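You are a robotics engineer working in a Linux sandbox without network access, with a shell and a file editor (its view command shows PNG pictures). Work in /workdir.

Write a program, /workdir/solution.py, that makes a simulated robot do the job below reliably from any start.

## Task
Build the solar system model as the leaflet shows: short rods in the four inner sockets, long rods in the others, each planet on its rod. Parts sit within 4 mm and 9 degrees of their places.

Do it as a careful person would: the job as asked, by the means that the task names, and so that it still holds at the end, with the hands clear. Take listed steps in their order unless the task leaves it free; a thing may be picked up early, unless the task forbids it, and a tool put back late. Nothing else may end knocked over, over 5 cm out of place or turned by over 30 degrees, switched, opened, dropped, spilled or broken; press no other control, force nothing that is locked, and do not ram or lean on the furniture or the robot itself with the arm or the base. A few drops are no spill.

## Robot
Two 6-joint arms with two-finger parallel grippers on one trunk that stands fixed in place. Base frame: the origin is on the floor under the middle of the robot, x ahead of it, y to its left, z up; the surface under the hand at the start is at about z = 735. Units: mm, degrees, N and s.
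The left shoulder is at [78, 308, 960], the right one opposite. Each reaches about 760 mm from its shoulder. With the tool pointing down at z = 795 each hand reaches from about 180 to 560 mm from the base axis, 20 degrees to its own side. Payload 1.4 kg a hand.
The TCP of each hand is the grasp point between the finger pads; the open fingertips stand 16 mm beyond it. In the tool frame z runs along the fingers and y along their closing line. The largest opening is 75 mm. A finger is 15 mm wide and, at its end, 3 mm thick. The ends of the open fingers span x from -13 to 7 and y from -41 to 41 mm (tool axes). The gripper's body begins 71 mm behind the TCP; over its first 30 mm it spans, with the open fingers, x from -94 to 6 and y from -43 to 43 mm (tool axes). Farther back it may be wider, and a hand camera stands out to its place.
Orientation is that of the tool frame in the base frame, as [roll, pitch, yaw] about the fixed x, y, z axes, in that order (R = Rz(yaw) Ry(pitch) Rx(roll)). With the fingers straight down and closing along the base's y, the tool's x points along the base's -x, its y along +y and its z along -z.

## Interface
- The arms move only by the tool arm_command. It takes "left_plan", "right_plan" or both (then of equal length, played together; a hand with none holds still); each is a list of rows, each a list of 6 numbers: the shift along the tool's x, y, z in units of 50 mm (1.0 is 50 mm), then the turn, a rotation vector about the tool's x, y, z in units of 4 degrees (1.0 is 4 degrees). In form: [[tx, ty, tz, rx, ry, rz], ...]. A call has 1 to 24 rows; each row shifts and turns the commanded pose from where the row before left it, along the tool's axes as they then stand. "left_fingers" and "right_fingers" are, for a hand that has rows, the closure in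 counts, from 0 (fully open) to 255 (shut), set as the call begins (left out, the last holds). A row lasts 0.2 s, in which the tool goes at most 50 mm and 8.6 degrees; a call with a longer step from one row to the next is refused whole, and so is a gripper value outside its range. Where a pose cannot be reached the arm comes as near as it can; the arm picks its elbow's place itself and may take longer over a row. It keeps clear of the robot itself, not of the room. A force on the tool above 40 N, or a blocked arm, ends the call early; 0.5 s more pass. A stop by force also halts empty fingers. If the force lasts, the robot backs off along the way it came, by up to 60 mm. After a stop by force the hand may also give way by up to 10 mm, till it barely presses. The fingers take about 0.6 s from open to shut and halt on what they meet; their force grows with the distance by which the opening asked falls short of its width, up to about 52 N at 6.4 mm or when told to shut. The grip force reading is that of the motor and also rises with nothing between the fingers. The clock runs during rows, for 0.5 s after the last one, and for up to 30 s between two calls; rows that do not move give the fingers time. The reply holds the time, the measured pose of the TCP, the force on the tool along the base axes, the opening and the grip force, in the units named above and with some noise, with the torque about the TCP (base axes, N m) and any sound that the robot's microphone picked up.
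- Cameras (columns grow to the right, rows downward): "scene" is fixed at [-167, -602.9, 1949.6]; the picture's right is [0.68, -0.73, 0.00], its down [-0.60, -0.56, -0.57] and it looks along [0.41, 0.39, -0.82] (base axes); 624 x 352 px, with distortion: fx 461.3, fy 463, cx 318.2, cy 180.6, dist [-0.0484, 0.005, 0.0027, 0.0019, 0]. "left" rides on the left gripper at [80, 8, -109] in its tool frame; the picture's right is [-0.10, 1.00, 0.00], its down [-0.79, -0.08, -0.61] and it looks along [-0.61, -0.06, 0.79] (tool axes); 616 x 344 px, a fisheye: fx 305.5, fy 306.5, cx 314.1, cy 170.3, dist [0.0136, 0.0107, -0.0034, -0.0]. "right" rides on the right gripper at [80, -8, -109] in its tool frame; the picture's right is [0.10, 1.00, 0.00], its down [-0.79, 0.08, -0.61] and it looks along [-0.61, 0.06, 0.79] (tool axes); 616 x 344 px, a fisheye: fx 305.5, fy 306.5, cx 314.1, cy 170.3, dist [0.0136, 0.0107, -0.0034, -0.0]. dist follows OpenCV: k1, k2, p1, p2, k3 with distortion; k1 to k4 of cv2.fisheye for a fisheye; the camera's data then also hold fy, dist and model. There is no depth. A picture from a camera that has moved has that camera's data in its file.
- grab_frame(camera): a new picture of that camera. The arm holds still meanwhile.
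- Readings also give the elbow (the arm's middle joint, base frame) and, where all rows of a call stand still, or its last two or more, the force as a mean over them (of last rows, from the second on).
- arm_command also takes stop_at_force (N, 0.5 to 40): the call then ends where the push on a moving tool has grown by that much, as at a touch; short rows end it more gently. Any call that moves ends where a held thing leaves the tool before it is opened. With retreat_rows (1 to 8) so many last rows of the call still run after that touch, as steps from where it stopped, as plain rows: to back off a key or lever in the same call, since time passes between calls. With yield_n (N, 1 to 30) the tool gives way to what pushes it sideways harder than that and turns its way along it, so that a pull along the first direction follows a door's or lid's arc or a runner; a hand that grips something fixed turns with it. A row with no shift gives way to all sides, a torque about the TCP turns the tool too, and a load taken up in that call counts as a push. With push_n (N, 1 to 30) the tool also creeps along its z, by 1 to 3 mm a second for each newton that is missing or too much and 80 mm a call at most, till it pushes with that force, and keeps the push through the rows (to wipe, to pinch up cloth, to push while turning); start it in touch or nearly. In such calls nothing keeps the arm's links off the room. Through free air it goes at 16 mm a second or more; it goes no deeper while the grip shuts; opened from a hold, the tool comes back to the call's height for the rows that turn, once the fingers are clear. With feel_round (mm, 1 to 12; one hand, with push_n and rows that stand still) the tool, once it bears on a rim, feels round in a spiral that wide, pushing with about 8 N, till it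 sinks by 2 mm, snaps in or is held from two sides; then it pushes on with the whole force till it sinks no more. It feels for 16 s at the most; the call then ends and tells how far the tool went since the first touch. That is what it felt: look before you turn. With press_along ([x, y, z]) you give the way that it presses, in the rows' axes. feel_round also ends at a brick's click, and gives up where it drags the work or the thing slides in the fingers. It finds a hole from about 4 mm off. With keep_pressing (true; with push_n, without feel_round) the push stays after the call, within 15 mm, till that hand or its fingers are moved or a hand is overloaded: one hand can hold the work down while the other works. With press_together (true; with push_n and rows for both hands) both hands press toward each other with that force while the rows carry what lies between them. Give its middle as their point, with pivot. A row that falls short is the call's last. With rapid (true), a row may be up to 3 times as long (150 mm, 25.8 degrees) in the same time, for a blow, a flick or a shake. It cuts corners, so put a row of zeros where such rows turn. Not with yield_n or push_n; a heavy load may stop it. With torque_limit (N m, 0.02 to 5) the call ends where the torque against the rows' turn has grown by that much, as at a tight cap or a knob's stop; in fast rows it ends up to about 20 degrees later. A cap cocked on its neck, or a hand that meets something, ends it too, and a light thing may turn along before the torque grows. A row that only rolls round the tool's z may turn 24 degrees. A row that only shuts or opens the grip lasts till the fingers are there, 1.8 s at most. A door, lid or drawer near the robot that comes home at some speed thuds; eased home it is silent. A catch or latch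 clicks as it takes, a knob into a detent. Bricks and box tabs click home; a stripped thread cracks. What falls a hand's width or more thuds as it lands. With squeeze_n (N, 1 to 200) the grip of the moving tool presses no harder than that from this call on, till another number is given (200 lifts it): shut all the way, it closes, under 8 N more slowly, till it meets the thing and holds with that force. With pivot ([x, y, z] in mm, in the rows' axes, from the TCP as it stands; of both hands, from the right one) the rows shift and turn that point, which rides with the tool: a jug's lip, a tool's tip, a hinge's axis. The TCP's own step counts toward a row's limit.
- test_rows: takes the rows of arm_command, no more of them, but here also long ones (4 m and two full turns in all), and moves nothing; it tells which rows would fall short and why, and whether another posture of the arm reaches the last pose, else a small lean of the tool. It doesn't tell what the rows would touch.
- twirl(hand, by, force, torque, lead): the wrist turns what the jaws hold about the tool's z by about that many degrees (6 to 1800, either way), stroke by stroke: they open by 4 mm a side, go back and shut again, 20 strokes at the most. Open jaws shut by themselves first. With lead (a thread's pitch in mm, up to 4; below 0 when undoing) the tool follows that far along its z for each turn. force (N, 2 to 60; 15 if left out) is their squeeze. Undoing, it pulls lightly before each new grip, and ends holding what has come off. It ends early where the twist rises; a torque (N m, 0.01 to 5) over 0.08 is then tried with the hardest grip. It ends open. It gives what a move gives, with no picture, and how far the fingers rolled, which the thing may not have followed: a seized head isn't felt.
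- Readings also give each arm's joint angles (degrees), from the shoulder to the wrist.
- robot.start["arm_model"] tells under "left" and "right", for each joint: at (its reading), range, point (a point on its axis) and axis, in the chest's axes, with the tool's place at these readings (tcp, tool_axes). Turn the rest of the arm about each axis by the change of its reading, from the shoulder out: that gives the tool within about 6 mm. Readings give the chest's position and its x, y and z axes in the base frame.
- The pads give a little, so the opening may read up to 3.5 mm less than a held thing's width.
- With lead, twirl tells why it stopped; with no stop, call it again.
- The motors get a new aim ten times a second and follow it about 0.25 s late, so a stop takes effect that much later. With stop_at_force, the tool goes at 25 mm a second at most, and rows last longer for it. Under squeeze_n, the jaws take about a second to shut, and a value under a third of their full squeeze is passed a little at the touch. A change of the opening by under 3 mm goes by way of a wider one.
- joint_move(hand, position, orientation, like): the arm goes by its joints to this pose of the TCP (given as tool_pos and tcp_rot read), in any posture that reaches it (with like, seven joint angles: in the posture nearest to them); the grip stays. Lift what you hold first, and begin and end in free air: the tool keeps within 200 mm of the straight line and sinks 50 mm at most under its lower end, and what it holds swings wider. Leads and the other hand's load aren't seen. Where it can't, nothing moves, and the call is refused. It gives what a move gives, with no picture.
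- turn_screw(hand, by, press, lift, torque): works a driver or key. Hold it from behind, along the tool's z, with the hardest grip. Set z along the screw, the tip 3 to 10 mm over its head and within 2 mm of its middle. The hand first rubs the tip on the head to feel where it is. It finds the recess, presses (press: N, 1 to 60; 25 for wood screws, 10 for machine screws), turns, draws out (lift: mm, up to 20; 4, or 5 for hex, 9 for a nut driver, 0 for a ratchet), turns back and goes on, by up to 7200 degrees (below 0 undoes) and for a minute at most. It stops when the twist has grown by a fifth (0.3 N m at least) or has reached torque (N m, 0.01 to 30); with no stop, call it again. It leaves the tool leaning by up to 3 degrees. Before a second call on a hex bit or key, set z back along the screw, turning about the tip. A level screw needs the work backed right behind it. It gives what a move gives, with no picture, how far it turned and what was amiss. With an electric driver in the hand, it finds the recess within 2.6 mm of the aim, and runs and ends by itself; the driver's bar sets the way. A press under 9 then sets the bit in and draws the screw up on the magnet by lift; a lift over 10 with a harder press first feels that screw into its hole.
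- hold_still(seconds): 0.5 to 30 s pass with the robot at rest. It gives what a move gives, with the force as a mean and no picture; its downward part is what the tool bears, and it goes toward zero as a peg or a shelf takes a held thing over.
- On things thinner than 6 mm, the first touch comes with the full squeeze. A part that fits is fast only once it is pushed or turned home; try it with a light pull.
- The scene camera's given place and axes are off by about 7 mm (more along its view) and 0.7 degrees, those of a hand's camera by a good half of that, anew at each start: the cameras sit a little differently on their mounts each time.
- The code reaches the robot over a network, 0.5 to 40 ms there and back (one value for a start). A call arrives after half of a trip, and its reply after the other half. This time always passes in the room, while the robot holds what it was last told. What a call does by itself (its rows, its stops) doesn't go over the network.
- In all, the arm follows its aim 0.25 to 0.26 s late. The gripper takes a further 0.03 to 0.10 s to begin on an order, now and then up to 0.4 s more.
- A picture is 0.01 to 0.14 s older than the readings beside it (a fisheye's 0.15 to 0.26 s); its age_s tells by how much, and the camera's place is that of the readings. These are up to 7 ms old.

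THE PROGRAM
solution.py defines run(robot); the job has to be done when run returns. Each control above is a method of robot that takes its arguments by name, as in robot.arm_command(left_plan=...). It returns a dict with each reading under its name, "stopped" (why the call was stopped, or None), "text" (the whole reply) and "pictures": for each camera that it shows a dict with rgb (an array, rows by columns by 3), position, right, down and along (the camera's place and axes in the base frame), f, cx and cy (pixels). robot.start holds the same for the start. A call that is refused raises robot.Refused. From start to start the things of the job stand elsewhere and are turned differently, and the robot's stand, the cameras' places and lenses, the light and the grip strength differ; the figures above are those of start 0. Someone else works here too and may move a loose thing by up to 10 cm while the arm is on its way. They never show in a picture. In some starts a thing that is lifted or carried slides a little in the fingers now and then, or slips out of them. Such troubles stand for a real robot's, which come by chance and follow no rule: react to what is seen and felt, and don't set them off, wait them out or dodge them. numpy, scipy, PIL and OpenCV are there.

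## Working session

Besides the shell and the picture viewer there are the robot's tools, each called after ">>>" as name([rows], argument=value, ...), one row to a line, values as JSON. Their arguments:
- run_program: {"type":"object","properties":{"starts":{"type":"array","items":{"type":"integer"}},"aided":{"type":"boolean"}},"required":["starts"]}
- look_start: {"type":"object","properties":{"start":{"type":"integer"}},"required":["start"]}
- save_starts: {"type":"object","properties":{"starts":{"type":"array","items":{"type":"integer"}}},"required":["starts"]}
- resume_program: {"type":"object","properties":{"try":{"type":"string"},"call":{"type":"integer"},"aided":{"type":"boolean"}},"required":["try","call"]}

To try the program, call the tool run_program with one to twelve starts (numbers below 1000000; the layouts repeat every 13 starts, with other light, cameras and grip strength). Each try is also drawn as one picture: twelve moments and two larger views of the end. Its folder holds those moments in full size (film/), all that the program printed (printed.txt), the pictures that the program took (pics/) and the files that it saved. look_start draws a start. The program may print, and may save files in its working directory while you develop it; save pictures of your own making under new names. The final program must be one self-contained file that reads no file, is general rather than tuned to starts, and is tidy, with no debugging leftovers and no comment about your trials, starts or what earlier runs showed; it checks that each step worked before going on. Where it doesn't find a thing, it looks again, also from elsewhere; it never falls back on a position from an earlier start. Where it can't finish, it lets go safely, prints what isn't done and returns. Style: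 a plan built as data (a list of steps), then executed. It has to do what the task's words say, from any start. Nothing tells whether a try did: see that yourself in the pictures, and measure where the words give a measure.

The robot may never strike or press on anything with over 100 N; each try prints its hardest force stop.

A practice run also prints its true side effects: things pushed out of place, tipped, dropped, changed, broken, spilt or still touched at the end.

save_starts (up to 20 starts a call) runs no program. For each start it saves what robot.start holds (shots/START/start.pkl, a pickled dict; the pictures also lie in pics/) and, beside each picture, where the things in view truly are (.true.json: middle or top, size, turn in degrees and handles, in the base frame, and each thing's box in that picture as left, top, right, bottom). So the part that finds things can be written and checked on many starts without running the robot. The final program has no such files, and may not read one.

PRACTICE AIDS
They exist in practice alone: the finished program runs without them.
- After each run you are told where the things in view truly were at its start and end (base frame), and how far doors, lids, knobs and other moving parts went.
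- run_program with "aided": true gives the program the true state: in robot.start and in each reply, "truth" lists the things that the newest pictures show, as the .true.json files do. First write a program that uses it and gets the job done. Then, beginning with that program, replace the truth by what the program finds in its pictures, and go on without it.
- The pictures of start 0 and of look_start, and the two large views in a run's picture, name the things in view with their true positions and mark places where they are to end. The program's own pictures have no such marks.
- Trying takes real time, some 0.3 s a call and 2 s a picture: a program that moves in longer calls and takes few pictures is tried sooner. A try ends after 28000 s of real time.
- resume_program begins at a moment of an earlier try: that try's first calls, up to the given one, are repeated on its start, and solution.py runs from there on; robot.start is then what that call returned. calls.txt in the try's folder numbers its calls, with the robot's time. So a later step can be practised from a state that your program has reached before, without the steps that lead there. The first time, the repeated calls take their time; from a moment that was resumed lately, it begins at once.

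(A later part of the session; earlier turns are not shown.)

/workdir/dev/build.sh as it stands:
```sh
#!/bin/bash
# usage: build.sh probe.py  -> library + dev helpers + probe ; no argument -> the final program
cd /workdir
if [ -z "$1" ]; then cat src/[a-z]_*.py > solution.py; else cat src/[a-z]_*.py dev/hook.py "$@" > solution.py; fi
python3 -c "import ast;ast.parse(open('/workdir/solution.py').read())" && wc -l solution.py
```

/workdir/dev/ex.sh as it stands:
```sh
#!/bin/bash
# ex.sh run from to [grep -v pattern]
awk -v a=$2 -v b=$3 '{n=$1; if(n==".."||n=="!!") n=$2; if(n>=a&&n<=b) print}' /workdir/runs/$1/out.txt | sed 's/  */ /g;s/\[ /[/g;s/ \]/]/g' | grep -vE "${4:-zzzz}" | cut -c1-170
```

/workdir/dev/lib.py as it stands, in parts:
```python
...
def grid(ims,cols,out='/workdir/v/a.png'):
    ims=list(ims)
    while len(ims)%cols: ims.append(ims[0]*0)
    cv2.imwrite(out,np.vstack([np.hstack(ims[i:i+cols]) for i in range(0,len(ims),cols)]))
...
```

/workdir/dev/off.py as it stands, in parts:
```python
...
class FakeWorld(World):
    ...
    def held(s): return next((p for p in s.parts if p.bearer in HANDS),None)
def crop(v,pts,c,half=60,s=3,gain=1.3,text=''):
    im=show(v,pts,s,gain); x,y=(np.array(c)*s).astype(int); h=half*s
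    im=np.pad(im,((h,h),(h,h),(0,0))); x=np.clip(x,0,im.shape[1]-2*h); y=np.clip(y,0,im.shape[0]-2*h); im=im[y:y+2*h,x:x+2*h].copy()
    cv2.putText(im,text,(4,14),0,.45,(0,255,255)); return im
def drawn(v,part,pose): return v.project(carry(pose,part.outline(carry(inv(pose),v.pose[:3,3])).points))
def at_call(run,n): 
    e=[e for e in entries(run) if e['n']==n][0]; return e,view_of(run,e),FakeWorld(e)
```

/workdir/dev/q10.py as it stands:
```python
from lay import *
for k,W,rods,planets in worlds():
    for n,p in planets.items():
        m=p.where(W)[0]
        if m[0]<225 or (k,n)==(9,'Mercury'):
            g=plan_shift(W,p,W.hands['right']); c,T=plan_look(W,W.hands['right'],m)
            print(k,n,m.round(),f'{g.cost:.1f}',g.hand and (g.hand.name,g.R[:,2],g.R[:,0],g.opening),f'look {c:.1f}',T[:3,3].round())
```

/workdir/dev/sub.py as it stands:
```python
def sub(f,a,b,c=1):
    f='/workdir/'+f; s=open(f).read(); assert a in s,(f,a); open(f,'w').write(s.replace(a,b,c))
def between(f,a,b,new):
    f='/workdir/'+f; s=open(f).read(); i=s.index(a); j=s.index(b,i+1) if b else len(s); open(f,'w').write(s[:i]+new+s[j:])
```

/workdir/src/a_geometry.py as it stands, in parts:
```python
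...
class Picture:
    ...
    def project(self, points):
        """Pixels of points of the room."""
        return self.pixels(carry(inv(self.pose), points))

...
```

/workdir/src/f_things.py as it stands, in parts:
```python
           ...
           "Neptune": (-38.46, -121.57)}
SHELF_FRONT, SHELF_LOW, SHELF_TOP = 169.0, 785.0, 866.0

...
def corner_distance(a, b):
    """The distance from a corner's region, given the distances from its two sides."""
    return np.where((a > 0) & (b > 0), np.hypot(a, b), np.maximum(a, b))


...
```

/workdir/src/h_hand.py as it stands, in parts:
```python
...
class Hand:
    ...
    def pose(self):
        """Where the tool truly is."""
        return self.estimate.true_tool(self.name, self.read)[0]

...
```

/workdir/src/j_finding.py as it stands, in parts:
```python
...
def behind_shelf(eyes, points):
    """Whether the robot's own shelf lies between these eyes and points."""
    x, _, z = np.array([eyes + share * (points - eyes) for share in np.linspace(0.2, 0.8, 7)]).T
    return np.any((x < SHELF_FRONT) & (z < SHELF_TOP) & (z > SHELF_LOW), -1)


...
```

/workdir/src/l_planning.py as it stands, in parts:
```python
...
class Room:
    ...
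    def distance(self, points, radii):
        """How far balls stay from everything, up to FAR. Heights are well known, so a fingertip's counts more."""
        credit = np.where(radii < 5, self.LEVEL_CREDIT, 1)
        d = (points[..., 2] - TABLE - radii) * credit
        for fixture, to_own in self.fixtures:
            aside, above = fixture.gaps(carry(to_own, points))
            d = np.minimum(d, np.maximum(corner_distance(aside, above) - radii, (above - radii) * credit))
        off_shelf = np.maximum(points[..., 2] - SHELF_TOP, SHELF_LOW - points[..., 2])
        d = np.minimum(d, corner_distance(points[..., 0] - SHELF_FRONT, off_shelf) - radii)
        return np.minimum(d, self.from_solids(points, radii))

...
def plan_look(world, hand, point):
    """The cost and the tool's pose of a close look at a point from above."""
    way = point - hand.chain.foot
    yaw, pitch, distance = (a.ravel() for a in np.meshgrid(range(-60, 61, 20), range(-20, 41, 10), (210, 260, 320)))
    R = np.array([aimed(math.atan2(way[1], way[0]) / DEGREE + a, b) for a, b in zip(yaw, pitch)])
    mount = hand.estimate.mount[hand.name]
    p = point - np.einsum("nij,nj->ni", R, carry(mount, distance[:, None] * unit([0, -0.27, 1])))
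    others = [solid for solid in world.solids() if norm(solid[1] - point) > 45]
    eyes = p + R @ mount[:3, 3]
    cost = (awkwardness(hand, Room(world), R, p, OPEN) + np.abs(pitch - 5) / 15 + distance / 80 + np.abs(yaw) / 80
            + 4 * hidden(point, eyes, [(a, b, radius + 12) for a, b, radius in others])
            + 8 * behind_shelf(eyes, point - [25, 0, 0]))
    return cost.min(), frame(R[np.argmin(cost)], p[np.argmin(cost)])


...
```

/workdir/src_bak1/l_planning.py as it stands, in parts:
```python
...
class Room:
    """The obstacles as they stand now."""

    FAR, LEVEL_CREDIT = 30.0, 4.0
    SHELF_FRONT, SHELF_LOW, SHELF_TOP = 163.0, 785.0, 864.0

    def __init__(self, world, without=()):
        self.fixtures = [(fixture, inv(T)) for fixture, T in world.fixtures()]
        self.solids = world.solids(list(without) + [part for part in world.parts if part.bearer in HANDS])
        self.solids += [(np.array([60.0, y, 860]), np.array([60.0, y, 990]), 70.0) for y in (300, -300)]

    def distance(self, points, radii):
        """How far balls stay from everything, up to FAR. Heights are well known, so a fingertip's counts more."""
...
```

```bash
cd /workdir/dev; python3 - <<'E'
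from sub import *
sub('src/f_things.py',"169.0, 785.0, 866.0","163.0, 785.0, 864.0")
sub('src/j_finding.py',"(x < SHELF_FRONT) &","(x < SHELF_FRONT + 3) &")
sub('src/l_planning.py',"""        d = np.minimum(d, corner_distance(points[..., 0] - SHELF_FRONT, off_shelf) - radii)
""","""        d = np.minimum(d, 2.5 + 0.55 * (corner_distance(points[..., 0] - SHELF_FRONT, off_shelf) - radii))
""")
sub('src/l_planning.py','''        """How far balls stay from everything, up to FAR. Heights are well known, so a fingertip's counts more."""''','''        """How far balls stay from everything, up to FAR.

        Heights are well known, so a fingertip's counts more. The arm stops short of the robot's shelf by itself,
        so the distance from that counts less.
        """''')
E
python3 q10.py; cd ..; dev/build.sh dev/spy.py
```

```text
5 Mars [ 223. -248.  747.] 2.8 ('right', array([-0.26,  0.  , -0.97]), array([-0.97,  0.  ,  0.26]), 43.0) look 3.6 [ 233. -241.  822.]
6 Mercury [ 216. -381.  745.] 1.6 ('right', array([-0.17,  0.2 , -0.97]), array([-0.62,  0.74,  0.26]), 40.0) look 3.6 [ 227. -388.  825.]
6 Earth [ 209. -293.  757.] 1.2 ('right', array([-0.22,  0.13, -0.97]), array([-0.84,  0.48,  0.26]), 48.0) look 4.3 [ 236. -294.  834.]
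6 Mars [ 167. -239.  747.] 7.9 ('right', array([-0.49, -0.09, -0.87]), array([-0.85, -0.15,  0.5 ]), 43.0) look 13.2 [ 194. -236.  823.]
7 Earth [ 211. -305.  749.] 1.6 ('right', array([-0.17, -0.2 , -0.97]), array([-0.62, -0.74,  0.26]), 48.0) look 4.3 [ 222. -300.  836.]
9 Mercury [ 228. -259.  745.] 8.7 ('right', array([-0.13,  0.  , -0.99]), array([-0.99,  0.  ,  0.13]), 40.0) look 3.5 [ 233. -255.  824.]
10 Mars [ 220. -245.  747.] 1.6 ('right', array([-0.26,  0.  , -0.97]), array([-0.97,  0.  ,  0.26]), 43.0) look 3.6 [ 235. -238.  830.]
2313 solution.py
```

```bash
cd /workdir/dev; python3 - <<'E'
from sub import *
f='src/l_planning.py'
sub(f,"range(-60, 61, 20), range(-20, 41, 10), (210, 260, 320)","range(-80, 81, 20), range(-50, 41, 10), (210, 260, 320)")
sub(f,"+ 8 * behind_shelf(eyes, point - [25, 0, 0]))","+ 6 * behind_shelf(eyes, point) + 4 * behind_shelf(eyes, point - [25, 0, 0]))")
E
python3 q10.py | grep "^6"; cd ..; dev/build.sh dev/spy.py
```

```text
6 Mercury [ 216. -381.  745.] 1.6 ('right', array([-0.17,  0.2 , -0.97]), array([-0.62,  0.74,  0.26]), 40.0) look 3.6 [ 227. -388.  825.]
6 Earth [ 209. -293.  757.] 1.2 ('right', array([-0.22,  0.13, -0.97]), array([-0.84,  0.48,  0.26]), 48.0) look 4.3 [ 236. -294.  834.]
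6 Mars [ 167. -239.  747.] 7.9 ('right', array([-0.49, -0.09, -0.87]), array([-0.85, -0.15,  0.5 ]), 43.0) look 8.6 [ 220. -272.  799.]
2313 solution.py
```

>>> run_program(starts=[52,53,54,55,56,57,58,59,61,62,63,64], aided=true)

```text
start 52: the program ran to its end; ended at 1174 s after 642 calls; force stops 0; side effects: none; picture: runs/022_start52/film.png
truly, at the start (base frame, mm): solar system base middle [468.0, -73.0, 766.0], turned -87.0 degrees; short rod middle [363.0, 181.0, 773.0], turned -86.0 degrees; small grey planet middle [384.0, -384.0, 754.0], turned -58.0 degrees; short rod middle [367.0, 121.0, 773.0], turned -86.0 degrees; cream planet middle [481.0, -335.0, 766.0], turned -94.0 degrees; short rod middle [422.0, 185.0, 773.0], turned -86.0 degrees; blue and green planet middle [297.0, -435.0, 758.0], turned -39.0 degrees; short rod middle [427.0, 125.0, 773.0], turned -86.0 degrees; red planet middle [335.0, -355.0, 756.0], turned 4.0 degrees; long rod middle [482.0, 189.0, 790.0], turned -86.0 degrees; striped orange planet middle [598.0, -189.0, 760.0], turned -19.0 degrees; long rod middle [487.0, 129.0, 790.0], turned -86.0 degrees; ringed yellow planet middle [486.0, -444.0, 762.0], turned 90.0 degrees; long rod middle [542.0, 194.0, 790.0], turned -86.0 degrees; teal planet middle [282.0, -241.0, 753.0], turned 5.0 degrees; long rod middle [546.0, 134.0, 790.0], turned -86.0 degrees
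truly, at the end (base frame, mm): solar system base middle [468.0, -73.0, 766.0], turned -87.0 degrees; short rod middle [450.0, -20.0, 783.0], turned -105.0 degrees; small grey planet middle [450.0, -20.0, 813.0], turned 18.0 degrees; short rod middle [430.0, -127.0, 783.0], turned -112.0 degrees; cream planet middle [430.0, -127.0, 817.0], turned -58.0 degrees; short rod middle [504.0, -151.0, 783.0], turned -122.0 degrees; blue and green planet middle [392.0, -61.0, 817.0], turned -24.0 degrees; short rod middle [392.0, -61.0, 783.0], turned -104.0 degrees; red planet middle [504.0, -151.0, 815.0], turned 59.0 degrees; long rod middle [384.0, 11.0, 800.0], turned -116.0 degrees; striped orange planet middle [526.0, 5.0, 861.0], turned -116.0 degrees; long rod middle [572.0, -101.0, 800.0], turned -107.0 degrees; ringed yellow planet middle [572.0, -101.0, 856.0], turned 130.0 degrees; long rod middle [441.0, -197.0, 800.0], turned -142.0 degrees; teal planet middle [384.0, 11.0, 855.0], turned 0.0 degrees; long rod middle [526.0, 5.0, 800.0], turned -97.0 degrees
The model is built.

start 53: the program ran to its end; ended at 1526 s after 830 calls; force stops 0; side effects: none; picture: runs/022_start53/film.png
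truly, at the start (base frame, mm): solar system base middle [501.0, 130.0, 766.0], turned -94.0 degrees; short rod middle [422.0, 392.0, 773.0], turned -92.0 degrees; small grey planet middle [364.0, -242.0, 754.0], turned 11.0 degrees; short rod middle [420.0, 332.0, 773.0], turned -92.0 degrees; cream planet middle [678.0, -149.0, 750.0], turned 117.0 degrees; short rod middle [482.0, 390.0, 773.0], turned -92.0 degrees; blue and green planet middle [345.0, -194.0, 758.0], turned -71.0 degrees; short rod middle [480.0, 330.0, 773.0], turned -92.0 degrees; red planet middle [372.0, -45.0, 747.0], turned -19.0 degrees; long rod middle [542.0, 389.0, 790.0], turned -92.0 degrees; striped orange planet middle [572.0, -113.0, 768.0], turned 31.0 degrees; long rod middle [540.0, 329.0, 790.0], turned -92.0 degrees; ringed yellow planet middle [631.0, -284.0, 754.0], turned 77.0 degrees; long rod middle [602.0, 387.0, 790.0], turned -92.0 degrees; teal planet middle [411.0, -180.0, 761.0], turned -112.0 degrees; long rod middle [600.0, 327.0, 790.0], turned -92.0 degrees
truly, at the end (base frame, mm): solar system base middle [501.0, 130.0, 766.0], turned -94.0 degrees; short rod middle [491.0, 185.0, 783.0], turned -137.0 degrees; small grey planet middle [491.0, 185.0, 813.0], turned 175.0 degrees; short rod middle [457.0, 80.0, 783.0], turned -123.0 degrees; cream planet middle [457.0, 81.0, 817.0], turned -150.0 degrees; short rod middle [528.0, 48.0, 783.0], turned -130.0 degrees; blue and green planet middle [428.0, 151.0, 817.0], turned 14.0 degrees; short rod middle [428.0, 150.0, 783.0], turned -117.0 degrees; red planet middle [528.0, 48.0, 815.0], turned 16.0 degrees; long rod middle [569.0, 199.0, 800.0], turned -111.0 degrees; striped orange planet middle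 [569.0, 199.0, 861.0], turned 115.0 degrees; long rod middle [460.0, 9.0, 800.0], turned -128.0 degrees; ringed yellow planet middle [601.0, 89.0, 856.0], turned 177.0 degrees; long rod middle [601.0, 89.0, 800.0], turned -122.0 degrees; teal planet middle [429.0, 222.0, 855.0], turned -8.0 degrees; long rod middle [429.0, 222.0, 800.0], turned -102.0 degrees
Venus on its rod: the hand does not get to the Venus
Venus on its rod: something is not where it was
a long rod in the socket of Saturn: there is no way to hold the long rod there
a long rod in the socket of Saturn: there is no way to hold the long rod there
a long rod in the socket of Saturn: there is no way to hold the long rod there
a long rod in the socket of Saturn: there is no way to hold the long rod there
a long rod in the socket of Saturn: there is no way to hold the long rod there
Saturn on its rod: its rod is not there
Saturn on its rod: its rod is not there
Saturn on its rod: its rod is not there
Saturn on its rod: its rod is not there
Saturn on its rod: its rod is not there
a long rod in the socket of Saturn: something is not where it was
a long rod in the socket of Saturn: something is not where it was
The model is built.

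start 54: the program ran to its end; ended at 956 s after 562 calls; force stops 0; side effects: none; picture: runs/022_start54/film.png
truly, at the start (base frame, mm): solar system base middle [464.0, 70.0, 766.0], turned -95.0 degrees; short rod middle [372.0, 348.0, 773.0], turned -97.0 degrees; small grey planet middle [343.0, -299.0, 754.0], turned 41.0 degrees; short rod middle [365.0, 288.0, 773.0], turned -97.0 degrees; cream planet middle [647.0, -233.0, 750.0], turned -51.0 degrees; short rod middle [432.0, 340.0, 773.0], turned -97.0 degrees; blue and green planet middle [361.0, -216.0, 758.0], turned 127.0 degrees; short rod middle [425.0, 281.0, 773.0], turned -97.0 degrees; red planet middle [323.0, -120.0, 748.0], turned -81.0 degrees; long rod middle [491.0, 333.0, 790.0], turned -97.0 degrees; striped orange planet middle [545.0, -146.0, 768.0], turned 75.0 degrees; long rod middle [484.0, 274.0, 790.0], turned -97.0 degrees; ringed yellow planet middle [535.0, -339.0, 754.0], turned 45.0 degrees; long rod middle [551.0, 326.0, 790.0], turned -97.0 degrees; teal planet middle [397.0, -155.0, 761.0], turned -151.0 degrees; long rod middle [544.0, 266.0, 790.0], turned -97.0 degrees
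truly, at the end (base frame, mm): solar system base middle [464.0, 70.0, 766.0], turned -95.0 degrees; short rod middle [454.0, 125.0, 783.0], turned -142.0 degrees; small grey planet middle [454.0, 125.0, 813.0], turned 117.0 degrees; short rod middle [419.0, 21.0, 783.0], turned -137.0 degrees; cream planet middle [419.0, 21.0, 817.0], turned -20.0 degrees; short rod middle [490.0, -12.0, 783.0], turned -133.0 degrees; blue and green planet middle [391.0, 91.0, 817.0], turned 157.0 degrees; short rod middle [391.0, 91.0, 783.0], turned -132.0 degrees; red planet middle [489.0, -12.0, 815.0], turned -125.0 degrees; long rod middle [563.0, 28.0, 800.0], turned -127.0 degrees; striped orange planet middle [532.0, 139.0, 861.0], turned -97.0 degrees; long rod middle [392.0, 164.0, 800.0], turned -122.0 degrees; ringed yellow planet middle [563.0, 28.0, 856.0], turned 130.0 degrees; long rod middle [532.0, 139.0, 800.0], turned -117.0 degrees; teal planet middle [392.0, 164.0, 855.0], turned -125.0 degrees; long rod middle [421.0, -50.0, 800.0], turned -143.0 degrees
Neptune on its rod: the hand does not get to the Neptune
Neptune on its rod: the hand does not get to the Neptune
The model is built.

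start 55: the program ran to its end; ended at 1268 s after 682 calls; force stops 0; side effects: none; picture: runs/022_start55/film.png
truly, at the start (base frame, mm): solar system base middle [474.0, 104.0, 766.0], turned -90.0 degrees; short rod middle [362.0, 400.0, 773.0], turned -91.0 degrees; small grey planet middle [277.0, -1.0, 746.0], turned -135.0 degrees; short rod middle [360.0, 340.0, 773.0], turned -91.0 degrees; cream planet middle [537.0, -300.0, 750.0], turned -107.0 degrees; short rod middle [422.0, 398.0, 773.0], turned -91.0 degrees; blue and green planet middle [280.0, -170.0, 750.0], turned -171.0 degrees; short rod middle [420.0, 338.0, 773.0], turned -91.0 degrees; red planet middle [336.0, -181.0, 756.0], turned -148.0 degrees; long rod middle [482.0, 397.0, 790.0], turned -91.0 degrees; striped orange planet middle [628.0, -228.0, 760.0], turned -164.0 degrees; long rod middle [480.0, 337.0, 790.0], turned -91.0 degrees; ringed yellow planet middle [463.0, -107.0, 763.0], turned 12.0 degrees; long rod middle [542.0, 396.0, 790.0], turned -91.0 degrees; teal planet middle [376.0, -349.0, 753.0], turned 125.0 degrees; long rod middle [540.0, 336.0, 790.0], turned -91.0 degrees
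truly, at the end (base frame, mm): solar system base middle [474.0, 104.0, 766.0], turned -90.0 degrees; short rod middle [459.0, 158.0, 783.0], turned -142.0 degrees; small grey planet middle [459.0, 158.0, 813.0], turned -100.0 degrees; short rod middle [433.0, 52.0, 783.0], turned -136.0 degrees; cream planet middle [433.0, 52.0, 817.0], turned -61.0 degrees; short rod middle [505.0, 24.0, 783.0], turned -131.0 degrees; blue and green planet middle [399.0, 120.0, 817.0], turned -5.0 degrees; short rod middle [399.0, 121.0, 783.0], turned -117.0 degrees; red planet middle [505.0, 24.0, 815.0], turned -143.0 degrees; long rod middle [576.0, 70.0, 800.0], turned -127.0 degrees; striped orange planet middle [536.0, 178.0, 861.0], turned -31.0 degrees; long rod middle [395.0, 192.0, 800.0], turned -117.0 degrees; ringed yellow planet middle [576.0, 70.0, 856.0], turned 83.0 degrees; long rod middle [536.0, 178.0, 800.0], turned -116.0 degrees; teal planet middle [395.0, 192.0, 855.0], turned -170.0 degrees; long rod middle [440.0, -18.0, 800.0], turned -132.0 degrees
The model is built.

start 56: the program ran to its end; ended at 1155 s after 666 calls; force stops 0; side effects: none; picture: runs/022_start56/film.png
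truly, at the start (base frame, mm): solar system base middle [496.0, 3.0, 766.0], turned -99.0 degrees; short rod middle [398.0, 289.0, 773.0], turned -90.0 degrees; small grey planet middle [464.0, -382.0, 746.0], turned -17.0 degrees; short rod middle [398.0, 229.0, 773.0], turned -90.0 degrees; cream planet middle [713.0, -220.0, 750.0], turned 120.0 degrees; short rod middle [458.0, 288.0, 773.0], turned -90.0 degrees; blue and green planet middle [351.0, -244.0, 758.0], turned -106.0 degrees; short rod middle [458.0, 228.0, 773.0], turned -90.0 degrees; red planet middle [365.0, -191.0, 756.0], turned -83.0 degrees; long rod middle [518.0, 288.0, 790.0], turned -90.0 degrees; striped orange planet middle [633.0, -371.0, 760.0], turned 149.0 degrees; long rod middle [518.0, 228.0, 790.0], turned -90.0 degrees; ringed yellow planet middle [525.0, -262.0, 762.0], turned -171.0 degrees; long rod middle [578.0, 287.0, 790.0], turned -90.0 degrees; teal planet middle [406.0, -391.0, 753.0], turned -76.0 degrees; long rod middle [578.0, 227.0, 790.0], turned -90.0 degrees
truly, at the end (base frame, mm): solar system base middle [496.0, 3.0, 766.0], turned -99.0 degrees; short rod middle [425.0, 30.0, 783.0], turned -126.0 degrees; small grey planet middle [489.0, 59.0, 813.0], turned 34.0 degrees; short rod middle [489.0, 59.0, 783.0], turned -131.0 degrees; cream planet middle [448.0, -42.0, 817.0], turned -117.0 degrees; short rod middle [516.0, -80.0, 783.0], turned -132.0 degrees; blue and green planet middle [425.0, 30.0, 817.0], turned -86.0 degrees; short rod middle [448.0, -42.0, 783.0], turned -122.0 degrees; red planet middle [516.0, -81.0, 815.0], turned -113.0 degrees; long rod middle [431.0, 102.0, 800.0], turned -120.0 degrees; striped orange planet middle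 [568.0, 67.0, 861.0], turned -65.0 degrees; long rod middle [568.0, 67.0, 800.0], turned -105.0 degrees; ringed yellow planet middle [592.0, -46.0, 856.0], turned 175.0 degrees; long rod middle [445.0, -113.0, 800.0], turned -135.0 degrees; teal planet middle [431.0, 102.0, 855.0], turned -61.0 degrees; long rod middle [592.0, -45.0, 800.0], turned -115.0 degrees
a short rod in the socket of Mars: the place is out of reach
a short rod in the socket of Mars: the place is out of reach
a short rod in the socket of Mars: the place is out of reach
a short rod in the socket of Mars: the place is out of reach
a short rod in the socket of Mars: the place is out of reach
Mars on its rod: its rod is not there
Mars on its rod: its rod is not there
Mars on its rod: its rod is not there
Mars on its rod: its rod is not there
Mars on its rod: its rod is not there
The model is built.

start 57: the program ran to its end; ended at 813 s after 491 calls; force stops 0; side effects: none; picture: runs/022_start57/film.png
truly, at the start (base frame, mm): solar system base middle [374.0, -17.0, 766.0], turned -91.0 degrees; short rod middle [301.0, 242.0, 773.0], turned -91.0 degrees; small grey planet middle [282.0, -437.0, 746.0], turned 73.0 degrees; short rod middle [301.0, 182.0, 773.0], turned -91.0 degrees; cream planet middle [415.0, -252.0, 758.0], turned -170.0 degrees; short rod middle [361.0, 241.0, 773.0], turned -91.0 degrees; blue and green planet middle [251.0, -348.0, 758.0], turned -19.0 degrees; short rod middle [361.0, 181.0, 773.0], turned -91.0 degrees; red planet middle [230.0, -257.0, 748.0], turned 142.0 degrees; long rod middle [421.0, 241.0, 790.0], turned -91.0 degrees; striped orange planet middle [509.0, -277.0, 776.0], turned -90.0 degrees; long rod middle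 [421.0, 181.0, 790.0], turned -91.0 degrees; ringed yellow planet middle [494.0, -445.0, 754.0], turned 169.0 degrees; long rod middle [481.0, 240.0, 790.0], turned -91.0 degrees; teal planet middle [337.0, -258.0, 761.0], turned 6.0 degrees; long rod middle [481.0, 180.0, 790.0], turned -91.0 degrees
truly, at the end (base frame, mm): solar system base middle [374.0, -17.0, 766.0], turned -91.0 degrees; short rod middle [361.0, 37.0, 783.0], turned -121.0 degrees; small grey planet middle [361.0, 38.0, 813.0], turned 128.0 degrees; short rod middle [332.0, -68.0, 783.0], turned -122.0 degrees; cream planet middle [332.0, -68.0, 817.0], turned -65.0 degrees; short rod middle [300.0, 1.0, 783.0], turned -141.0 degrees; blue and green planet middle [300.0, 1.0, 817.0], turned 62.0 degrees; short rod middle [404.0, -97.0, 783.0], turned -121.0 degrees; red planet middle [404.0, -97.0, 815.0], turned 112.0 degrees; long rod middle [476.0, -53.0, 800.0], turned -120.0 degrees; striped orange planet middle [438.0, 55.0, 861.0], turned -44.0 degrees; long rod middle [438.0, 56.0, 800.0], turned -96.0 degrees; ringed yellow planet middle [476.0, -53.0, 856.0], turned -100.0 degrees; long rod middle [297.0, 73.0, 800.0], turned -120.0 degrees; teal planet middle [297.0, 73.0, 855.0], turned 137.0 degrees; long rod middle [338.0, -139.0, 800.0], turned -125.0 degrees
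The model is built.

start 58: the program ran to its end; ended at 812 s after 466 calls; force stops 0; side effects: none; picture: runs/022_start58/film.png
truly, at the start (base frame, mm): solar system base middle [363.0, 22.0, 766.0], turned -91.0 degrees; short rod middle [254.0, 294.0, 773.0], turned -95.0 degrees; small grey planet middle [223.0, -379.0, 746.0], turned 52.0 degrees; short rod middle [249.0, 234.0, 773.0], turned -95.0 degrees; cream planet middle [385.0, -196.0, 758.0], turned -86.0 degrees; short rod middle [314.0, 289.0, 773.0], turned -95.0 degrees; blue and green planet middle [216.0, -293.0, 758.0], turned 140.0 degrees; short rod middle [309.0, 229.0, 773.0], turned -95.0 degrees; red planet middle [174.0, -238.0, 748.0], turned 161.0 degrees; long rod middle [373.0, 284.0, 790.0], turned -95.0 degrees; striped orange planet middle [512.0, -391.0, 760.0], turned 135.0 degrees; long rod middle [368.0, 224.0, 790.0], turned -95.0 degrees; ringed yellow planet middle [387.0, -389.0, 754.0], turned -65.0 degrees; long rod middle [433.0, 279.0, 790.0], turned -95.0 degrees; teal planet middle [259.0, -223.0, 761.0], turned 28.0 degrees; long rod middle [428.0, 219.0, 790.0], turned -95.0 degrees
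truly, at the end (base frame, mm): solar system base middle [363.0, 22.0, 766.0], turned -91.0 degrees; short rod middle [321.0, -30.0, 783.0], turned -135.0 degrees; small grey planet middle [349.0, 76.0, 813.0], turned -93.0 degrees; short rod middle [349.0, 76.0, 783.0], turned -110.0 degrees; cream planet middle [321.0, -29.0, 817.0], turned -90.0 degrees; short rod middle [394.0, -58.0, 783.0], turned 162.0 degrees; blue and green planet middle [288.0, 39.0, 817.0], turned -50.0 degrees; short rod middle [289.0, 39.0, 783.0], turned -75.0 degrees; red planet middle [394.0, -58.0, 815.0], turned 100.0 degrees; long rod middle [465.0, -13.0, 800.0], turned -136.0 degrees; striped orange planet middle [426.0, 95.0, 861.0], turned -170.0 degrees; long rod middle [328.0, -100.0, 800.0], turned -140.0 degrees; ringed yellow planet middle [465.0, -13.0, 856.0], turned 30.0 degrees; long rod middle [285.0, 110.0, 800.0], turned -135.0 degrees; teal planet middle [285.0, 110.0, 855.0], turned -48.0 degrees; long rod middle [426.0, 95.0, 800.0], turned -115.0 degrees
The model is built.

start 59: the program ran to its end; ended at 1961 s after 1123 calls; force stops 1, the hardest at 40 N; side effects: none; picture: runs/022_start59/film.png
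truly, at the start (base frame, mm): solar system base middle [411.0, 51.0, 766.0], turned -91.0 degrees; short rod middle [319.0, 359.0, 773.0], turned -96.0 degrees; small grey planet middle [278.0, -353.0, 746.0], turned -32.0 degrees; short rod middle [313.0, 299.0, 773.0], turned -96.0 degrees; cream planet middle [560.0, -236.0, 750.0], turned -106.0 degrees; short rod middle [379.0, 353.0, 773.0], turned -96.0 degrees; blue and green planet middle [219.0, -297.0, 750.0], turned -176.0 degrees; short rod middle [373.0, 293.0, 773.0], turned -96.0 degrees; red planet middle [259.0, -175.0, 756.0], turned -55.0 degrees; long rod middle [438.0, 347.0, 790.0], turned -96.0 degrees; striped orange planet middle [472.0, -156.0, 768.0], turned 47.0 degrees; long rod middle [432.0, 287.0, 790.0], turned -96.0 degrees; ringed yellow planet middle [433.0, -263.0, 770.0], turned -90.0 degrees; long rod middle [498.0, 341.0, 790.0], turned -96.0 degrees; teal planet middle [338.0, -152.0, 761.0], turned -169.0 degrees; long rod middle [492.0, 281.0, 790.0], turned -96.0 degrees
truly, at the end (base frame, mm): solar system base middle [400.0, 65.0, 766.0], turned -100.0 degrees; short rod middle [350.0, 21.0, 783.0], turned -160.0 degrees; small grey planet middle [395.0, 121.0, 813.0], turned 59.0 degrees; short rod middle [395.0, 121.0, 783.0], turned -146.0 degrees; cream planet middle [350.0, 21.0, 817.0], turned 69.0 degrees; short rod middle [417.0, -19.0, 783.0], turned -146.0 degrees; blue and green planet middle [329.0, 94.0, 817.0], turned -3.0 degrees; short rod middle [329.0, 94.0, 783.0], turned -145.0 degrees; red planet middle [417.0, -19.0, 815.0], turned 56.0 degrees; long rod middle [337.0, 166.0, 800.0], turned -146.0 degrees; striped orange planet middle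 [474.0, 128.0, 861.0], turned 107.0 degrees; long rod middle [474.0, 128.0, 800.0], turned -123.0 degrees; ringed yellow planet middle [495.0, 14.0, 856.0], turned -60.0 degrees; long rod middle [367.0, 363.0, 747.0], turned 155.0 degrees; teal planet middle [337.0, 166.0, 855.0], turned -134.0 degrees; long rod middle [495.0, 14.0, 800.0], turned -143.0 degrees
a long rod in the socket of Neptune: the rod does not go into its socket
a long rod in the socket of Neptune: stopped in row 8 (left hand): the arm was blocked; the commanded pose is now the measured one
a long rod in the socket of Neptune: something is not where it was
a long rod in the socket of Neptune: something is not where it was
a long rod in the socket of Neptune: something is not where it was
Uranus on its rod: the place is out of reach
Uranus on its rod: the place is out of reach
Uranus on its rod: the place is out of reach
Uranus on its rod: the place is out of reach
Uranus on its rod: the place is out of reach
Neptune on its rod: its rod is not there
Neptune on its rod: its rod is not there
Neptune on its rod: its rod is not there
Neptune on its rod: its rod is not there
Neptune on its rod: its rod is not there
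a long rod in the socket of Neptune: no rod is left
a long rod in the socket of Neptune: no rod is left
a long rod in the socket of Neptune: no rod is left
a long rod in the socket of Neptune: no rod is left
a long rod in the socket of Neptune: no rod is left
Neptune on its rod: its rod is not there
Neptune on its rod: its rod is not there
Neptune on its rod: its rod is not there
Neptune on its rod: its rod is not there
Neptune on its rod: its rod is not there
Not done: a long rod in the socket of Neptune; Neptune on its rod

start 61: the program ran to its end; ended at 789 s after 452 calls; force stops 0; side effects: none; picture: runs/022_start61/film.png
truly, at the start (base frame, mm): solar system base middle [412.0, 37.0, 766.0], turned -90.0 degrees; short rod middle [309.0, 353.0, 773.0], turned -95.0 degrees; small grey planet middle [233.0, -258.0, 746.0], turned -129.0 degrees; short rod middle [304.0, 294.0, 773.0], turned -95.0 degrees; cream planet middle [523.0, -282.0, 758.0], turned 26.0 degrees; short rod middle [369.0, 348.0, 773.0], turned -95.0 degrees; blue and green planet middle [260.0, -320.0, 750.0], turned 78.0 degrees; short rod middle [364.0, 288.0, 773.0], turned -95.0 degrees; red planet middle [258.0, -204.0, 756.0], turned 140.0 degrees; long rod middle [428.0, 343.0, 790.0], turned -95.0 degrees; striped orange planet middle [509.0, -177.0, 776.0], turned -90.0 degrees; long rod middle [423.0, 283.0, 790.0], turned -95.0 degrees; ringed yellow planet middle [525.0, -356.0, 754.0], turned 13.0 degrees; long rod middle [488.0, 338.0, 790.0], turned -95.0 degrees; teal planet middle [354.0, -146.0, 761.0], turned -2.0 degrees; long rod middle [483.0, 278.0, 790.0], turned -95.0 degrees
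truly, at the end (base frame, mm): solar system base middle [412.0, 37.0, 766.0], turned -90.0 degrees; short rod middle [372.0, -15.0, 783.0], turned -149.0 degrees; small grey planet middle [233.0, -258.0, 746.0], turned -129.0 degrees; short rod middle [397.0, 91.0, 783.0], turned -125.0 degrees; cream planet middle [372.0, -15.0, 817.0], turned 85.0 degrees; short rod middle [445.0, -42.0, 783.0], turned -137.0 degrees; blue and green planet middle [338.0, 53.0, 817.0], turned -142.0 degrees; short rod middle [338.0, 52.0, 783.0], turned -134.0 degrees; red planet middle [445.0, -43.0, 815.0], turned 110.0 degrees; long rod middle [333.0, 124.0, 800.0], turned -141.0 degrees; striped orange planet middle [474.0, 112.0, 861.0], turned -55.0 degrees; long rod middle [474.0, 112.0, 800.0], turned -121.0 degrees; ringed yellow planet middle [515.0, 4.0, 856.0], turned 53.0 degrees; long rod middle [380.0, -86.0, 800.0], turned -146.0 degrees; teal planet middle [333.0, 124.0, 855.0], turned 34.0 degrees; long rod middle [515.0, 4.0, 800.0], turned -130.0 degrees
Mercury on its rod: there is no way to take it
Mercury on its rod: there is no way to take it
Mercury on its rod: there is no way to take it
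Mercury on its rod: there is no way to take it
Mercury on its rod: there is no way to take it
Mercury on its rod: there is no way to take it
Mercury on its rod: there is no way to take it
Mercury on its rod: there is no way to take it
Mercury on its rod: there is no way to take it
Mercury on its rod: there is no way to take it
Not done: Mercury on its rod

start 62: the program ran to its end; ended at 798 s after 474 calls; force stops 0; side effects: none; picture: runs/022_start62/film.png
truly, at the start (base frame, mm): solar system base middle [409.0, -24.0, 766.0], turned -91.0 degrees; short rod middle [308.0, 253.0, 773.0], turned -94.0 degrees; small grey planet middle [322.0, -444.0, 746.0], turned 78.0 degrees; short rod middle [304.0, 194.0, 773.0], turned -94.0 degrees; cream planet middle [408.0, -214.0, 750.0], turned 67.0 degrees; short rod middle [368.0, 249.0, 773.0], turned -94.0 degrees; blue and green planet middle [255.0, -317.0, 758.0], turned -113.0 degrees; short rod middle [364.0, 189.0, 773.0], turned -94.0 degrees; red planet middle [227.0, -237.0, 748.0], turned -147.0 degrees; long rod middle [428.0, 244.0, 790.0], turned -94.0 degrees; striped orange planet middle [526.0, -300.0, 768.0], turned -179.0 degrees; long rod middle [424.0, 185.0, 790.0], turned -94.0 degrees; ringed yellow planet middle [455.0, -459.0, 754.0], turned 167.0 degrees; long rod middle [488.0, 240.0, 790.0], turned -94.0 degrees; teal planet middle [352.0, -301.0, 761.0], turned -137.0 degrees; long rod middle [483.0, 180.0, 790.0], turned -94.0 degrees
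truly, at the end (base frame, mm): solar system base middle [409.0, -24.0, 766.0], turned -91.0 degrees; short rod middle [395.0, 31.0, 783.0], turned -124.0 degrees; small grey planet middle [395.0, 31.0, 813.0], turned 153.0 degrees; short rod middle [368.0, -75.0, 783.0], turned -125.0 degrees; cream planet middle [368.0, -75.0, 817.0], turned 13.0 degrees; short rod middle [334.0, -7.0, 783.0], turned -134.0 degrees; blue and green planet middle [335.0, -7.0, 817.0], turned -8.0 degrees; short rod middle [440.0, -104.0, 783.0], turned -124.0 degrees; red planet middle [440.0, -104.0, 815.0], turned -36.0 degrees; long rod middle [472.0, 50.0, 800.0], turned -114.0 degrees; striped orange planet middle [472.0, 50.0, 861.0], turned -119.0 degrees; long rod middle [331.0, 65.0, 800.0], turned -114.0 degrees; ringed yellow planet middle [511.0, -58.0, 856.0], turned -143.0 degrees; long rod middle [511.0, -58.0, 800.0], turned -124.0 degrees; teal planet middle [331.0, 65.0, 855.0], turned -138.0 degrees; long rod middle [375.0, -146.0, 800.0], turned -129.0 degrees
The model is built.

start 63: the program ran to its end; ended at 777 s after 471 calls; force stops 0; side effects: none; picture: runs/022_start63/film.png
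truly, at the start (base frame, mm): solar system base middle [459.0, 20.0, 766.0], turned -87.0 degrees; short rod middle [373.0, 286.0, 773.0], turned -95.0 degrees; small grey planet middle [377.0, -285.0, 754.0], turned -95.0 degrees; short rod middle [368.0, 226.0, 773.0], turned -95.0 degrees; cream planet middle [543.0, -392.0, 750.0], turned 31.0 degrees; short rod middle [433.0, 281.0, 773.0], turned -95.0 degrees; blue and green planet middle [360.0, -175.0, 750.0], turned 5.0 degrees; short rod middle [428.0, 221.0, 773.0], turned -95.0 degrees; red planet middle [297.0, -396.0, 748.0], turned -100.0 degrees; long rod middle [493.0, 276.0, 790.0], turned -95.0 degrees; striped orange planet middle [559.0, -227.0, 776.0], turned -90.0 degrees; long rod middle [488.0, 216.0, 790.0], turned -95.0 degrees; ringed yellow planet middle [480.0, -275.0, 762.0], turned 31.0 degrees; long rod middle [552.0, 271.0, 790.0], turned -95.0 degrees; teal planet middle [362.0, -394.0, 753.0], turned -57.0 degrees; long rod middle [548.0, 212.0, 790.0], turned -95.0 degrees
truly, at the end (base frame, mm): solar system base middle [459.0, 20.0, 766.0], turned -87.0 degrees; short rod middle [442.0, 74.0, 783.0], turned -125.0 degrees; small grey planet middle [441.0, 74.0, 813.0], turned -52.0 degrees; short rod middle [421.0, -34.0, 783.0], turned -129.0 degrees; cream planet middle [421.0, -34.0, 817.0], turned 107.0 degrees; short rod middle [495.0, -57.0, 783.0], turned -135.0 degrees; blue and green planet middle [384.0, 32.0, 817.0], turned -39.0 degrees; short rod middle [384.0, 32.0, 783.0], turned -125.0 degrees; red planet middle [495.0, -58.0, 815.0], turned -31.0 degrees; long rod middle [375.0, 104.0, 800.0], turned -126.0 degrees; striped orange planet middle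 [517.0, 98.0, 861.0], turned -60.0 degrees; long rod middle [563.0, -8.0, 800.0], turned -114.0 degrees; ringed yellow planet middle [563.0, -8.0, 856.0], turned 21.0 degrees; long rod middle [432.0, -104.0, 800.0], turned -146.0 degrees; teal planet middle [375.0, 104.0, 855.0], turned 13.0 degrees; long rod middle [517.0, 98.0, 800.0], turned -109.0 degrees
Venus on its rod: the hand does not get to the Venus
The model is built.

start 64: the program ran to its end; ended at 1031 s after 550 calls; force stops 0; side effects: none; picture: runs/022_start64/film.png
truly, at the start (base frame, mm): solar system base middle [416.0, 64.0, 766.0], turned -89.0 degrees; short rod middle [311.0, 332.0, 773.0], turned -94.0 degrees; small grey planet middle [237.0, -80.0, 746.0], turned -82.0 degrees; short rod middle [307.0, 273.0, 773.0], turned -94.0 degrees; cream planet middle [456.0, -254.0, 758.0], turned -179.0 degrees; short rod middle [371.0, 328.0, 773.0], turned -94.0 degrees; blue and green planet middle [246.0, -329.0, 750.0], turned -99.0 degrees; short rod middle [367.0, 268.0, 773.0], turned -94.0 degrees; red planet middle [292.0, -154.0, 756.0], turned -26.0 degrees; long rod middle [431.0, 324.0, 790.0], turned -94.0 degrees; striped orange planet middle [576.0, -106.0, 759.0], turned 142.0 degrees; long rod middle [426.0, 264.0, 790.0], turned -94.0 degrees; ringed yellow planet middle [531.0, -297.0, 762.0], turned -135.0 degrees; long rod middle [490.0, 320.0, 790.0], turned -94.0 degrees; teal planet middle [305.0, -248.0, 761.0], turned -169.0 degrees; long rod middle [486.0, 260.0, 790.0], turned -94.0 degrees
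truly, at the end (base frame, mm): solar system base middle [416.0, 64.0, 766.0], turned -89.0 degrees; short rod middle [400.0, 118.0, 783.0], turned -134.0 degrees; small grey planet middle [400.0, 118.0, 813.0], turned -32.0 degrees; short rod middle [376.0, 11.0, 783.0], turned -128.0 degrees; cream planet middle [376.0, 11.0, 817.0], turned -145.0 degrees; short rod middle [450.0, -15.0, 783.0], turned -135.0 degrees; blue and green planet middle [341.0, 78.0, 817.0], turned 19.0 degrees; short rod middle [341.0, 78.0, 783.0], turned -123.0 degrees; red planet middle [450.0, -15.0, 815.0], turned -21.0 degrees; long rod middle [519.0, 33.0, 800.0], turned -124.0 degrees; striped orange planet middle [477.0, 139.0, 861.0], turned 76.0 degrees; long rod middle [335.0, 150.0, 800.0], turned -114.0 degrees; ringed yellow planet middle [519.0, 33.0, 856.0], turned -50.0 degrees; long rod middle [477.0, 140.0, 800.0], turned -114.0 degrees; teal planet middle [335.0, 150.0, 855.0], turned 87.0 degrees; long rod middle [386.0, -60.0, 800.0], turned -134.0 degrees
The model is built.
```

```bash
cd /workdir; grep -n "TROUBLE\|!!" runs/022_start59/out.txt | head -8 | cut -c1-150; n=$(grep "===== a long rod in the socket of Neptune" runs/022_start59/out.txt | head -1 | awk '{print $1}'); dev/ex.sh 022_start59 $n $((n+150)) | cut -c1-165 | head -75
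```

```text
259:   !! 694 stopped in row 8 (left hand): the arm was blocked; the commanded pose is now the measured one
260: 694   1234    TROUBLE in line stopped in row 8 (left hand): the arm was blocked; the commanded pose is now the measured one
264: 698   1240     TROUBLE in look something is not where it was
290: 778   1372    TROUBLE in look something is not where it was
325: 911   1586    TROUBLE in look something is not where it was
327: 914   1594      TROUBLE in look something is not where it was
328: 916   1596      TROUBLE in look something is not where it was
329: 918   1599      TROUBLE in look something is not where it was
 484 906 check long rod 1.5 0.64 moved [0.3 -0.3 -0.3] tilt 0 
 484 906 SEAT True
 484 906 ===== a long rod in the socket of Neptune
 484 906 PICK long rod left cost 0.0 open 24.0 pitch 8 [495. 337. 790.] rack
 491 917 watch [1.8 -0. 32.7] [-0.14 0. -0.99] w 6.6 fit 56/62 m0.54 [0.3 -0. -1.5] true [497.0, 341.0, 817.0] tilt 0
 493 923 watch [1.7 -0.1 31.1] [-0.14 0. -0.99] w 6.6 fit 40/61 m0.72 [0.3 -0.4 -1.9] true [374.0, -74.0, 840.0] tilt 1
 505 942 press from [1. -0.6 19.7] strokes 6 pitch 8
 506 943 press ended 19.7 miss [0.7 -0.3 19.7] steps [[4.5, 0.0]] F [3.9 -3.8 6.4]
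 508 946 watch [1.7 -0.2 29.9] [-0.16 0. -0.99] w 6.8 fit 40/60 m0.70 [0.8 -0.2 -1.6] true [378.0, -73.0, 841.0] tilt 1
 520 965 press from [0.6 0.2 20.9] strokes 6 pitch 9
 521 966 press ended 20.8 miss [0.1 0.5 20.8] steps [[4.5, 0.1]] F [4.1 -4.1 5.3]
 523 969 watch [1.7 -0.2 29.9] [-0.16 0. -0.99] w 6.8 fit 36/60 m0.60 [-0.2 -0.1 0.1] true [378.0, -72.0, 839.0] tilt 2
 525 972 press from [-1.2 -0. 19.7] strokes 1 pitch 9
 530 980 press ended 4.7 miss [-2.7 0.2 4.7] steps [[4.5, 5.2], [5.0, 5.8], [5.0, 3.5], [5.0, 0.3], [2.0, 0.1]] F [2.6 -3.4 5.9]
 531 982 line err [-0.84 1.65 -4.28] F [-0.4 0.8 -2.4]
 532 982 watch [1.9 -0.2 28.8] [-0.17 0. -0.99] w 6.8 fit 38/59 m0.56 [0.9 0. -1.] true [375.0, -69.0, 833.0] tilt 1
 538 992 press from [1.2 0.5 21.9] strokes 3 pitch 10
 539 994 press ended 21.9 miss [0.8 0.9 21.9] steps [[4.5, -0.0]] F [4.5 -4.6 7.2]
 540 996 line err [-1.24 1.39 -7.18] F [0. -0.3 -2.]
 541 996 watch [1.9 -0.2 27.] [-0.19 0. -0.98] w 6.8 fit 37/58 m0.57 [1.1 -0. -2.] true [378.0, -72.0, 829.0] tilt 2
 553 1016 press from [-1.2 -1.5 23.5] strokes 6 pitch 11
 554 1017 press ended 23.5 miss [-1.8 -1. 23.5] steps [[4.5, -0.1]] F [3.6 -3.4 9.5]
 555 1020 line err [0.2 0.38 -5.47] F [-2.5 3. -0.4]
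 556 1020 watch [2.4 -0.2 25.2] [-0.23 0. -0.97] w 6.8 fit 36/58 m0.49 [2.7 -0.1 -2.1] true [376.0, -72.0, 829.0] tilt 4
 564 1032 press from [2.1 -0.5 25.1] strokes 4 pitch 14
 569 1040 press ended 8.8 miss [5.5 -0.1 8.8] steps [[4.5, 15.2], [5.0, 0.4], [5.0, 0.2], [5.0, 0.5], [3.5, 0.0]] F [2.5 -3.1 10.]
 570 1043 line err [0.23 -0.52 -11.48] F [0. -0.3 -1.4]
 571 1043 watch [1.8 -0.2 25.1] [-0.21 0. -0.98] w 6.8 fit 38/57 m0.60 [-2. -0.1 0.5] true [382.0, -79.0, 821.0] tilt 6
 583 1062 press from [-0.8 1.6 25.3] strokes 6 pitch 12
 584 1064 press ended 24.9 miss [-0.9 2.2 24.9] steps [[4.5, 0.4]] F [1.9 -2.2 15.1]
 585 1066 line err [-0.08 0.11 -16.38] F [-2.1 2. 1.7]
 586 1066 watch [1.8 -0.2 25.8] [-0.19 0. -0.98] w 6.8 fit 35/57 m0.56 [-0.9 0.1 1.6] true [379.0, -72.0, 816.0] tilt 5
 598 1085 press from [3.1 0.7 23.1] strokes 6 pitch 12
 599 1087 press ended 22.3 miss [3.5 0.6 22.3] steps [[4.5, 0.8]] F [0.3 1.4 19.6]
 600 1089 line err [0.39 1.3 -17.18] F [-4.7 7.6 3.9]
 601 1089 watch [2.6 -0.2 26.6] [-0.22 -0. -0.98] w 6.8 fit 38/59 m0.50 [2.1 -0.1 0.7] true [381.0, -75.0, 817.0] tilt 4
 613 1108 press from [4.6 -0.7 20.7] strokes 6 pitch 14
 614 1110 press ended 20.3 miss [4.1 -0.4 20.3] steps [[4.5, 0.4]] F [1.5 0.1 20.7]
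 615 1112 line err [-0.27 1.57 -18.68] F [-3.1 4.7 6.]
 616 1112 watch [2.4 -0.2 24.7] [-0.24 0. -0.97] w 6.8 fit 36/58 m0.49 [0.4 -0.1 -1.7] true [381.0, -76.0, 817.0] tilt 5
 628 1131 press from [-2.5 -3.8 6.4] strokes 6 pitch 12
 630 1134 press ended 5.8 miss [-2.9 -2.9 5.8] steps [[5.0, 0.4], [2.1, 0.1]] F [2.7 -3.6 6.2]
 631 1137 line err [-3.48 6.12 0.72] F [-1. 2.5 -1.5]
 631 1137 SEAT False
 631 1137 RECOVER 
 633 1141 line err [-3.92 4.16 1.] F [-3.5 4.4 -2.1]
 634 1143 travel left [373. -73. 869.] err [0.56 2.64 -5.]
```

```bash
cd /workdir/dev; cat > w1.py <<'E'
from off import *
def held_tile(run,n,half=70,s=3):
    e,v,W=at_call(run,n); p=W.held(); T=p.pose(W); c=v.project(T[:3,3]+T[:3,2]*(10 if isinstance(p,Rod) else 0))
    return [crop(v,[],c,half,s,1.5,f'{n}'),crop(v,[drawn(v,p,T)],c,half,s,1.5,f'{n}')]
if __name__=='__main__': grid(sum([held_tile(f'{sys.argv[1]}_start'+a.split(':')[0],int(a.split(':')[1])) for a in sys.argv[2:]],[]),4)
E
python3 w1.py 022 59:491 59:493 59:508 59:541
```

```text
(no output)
```

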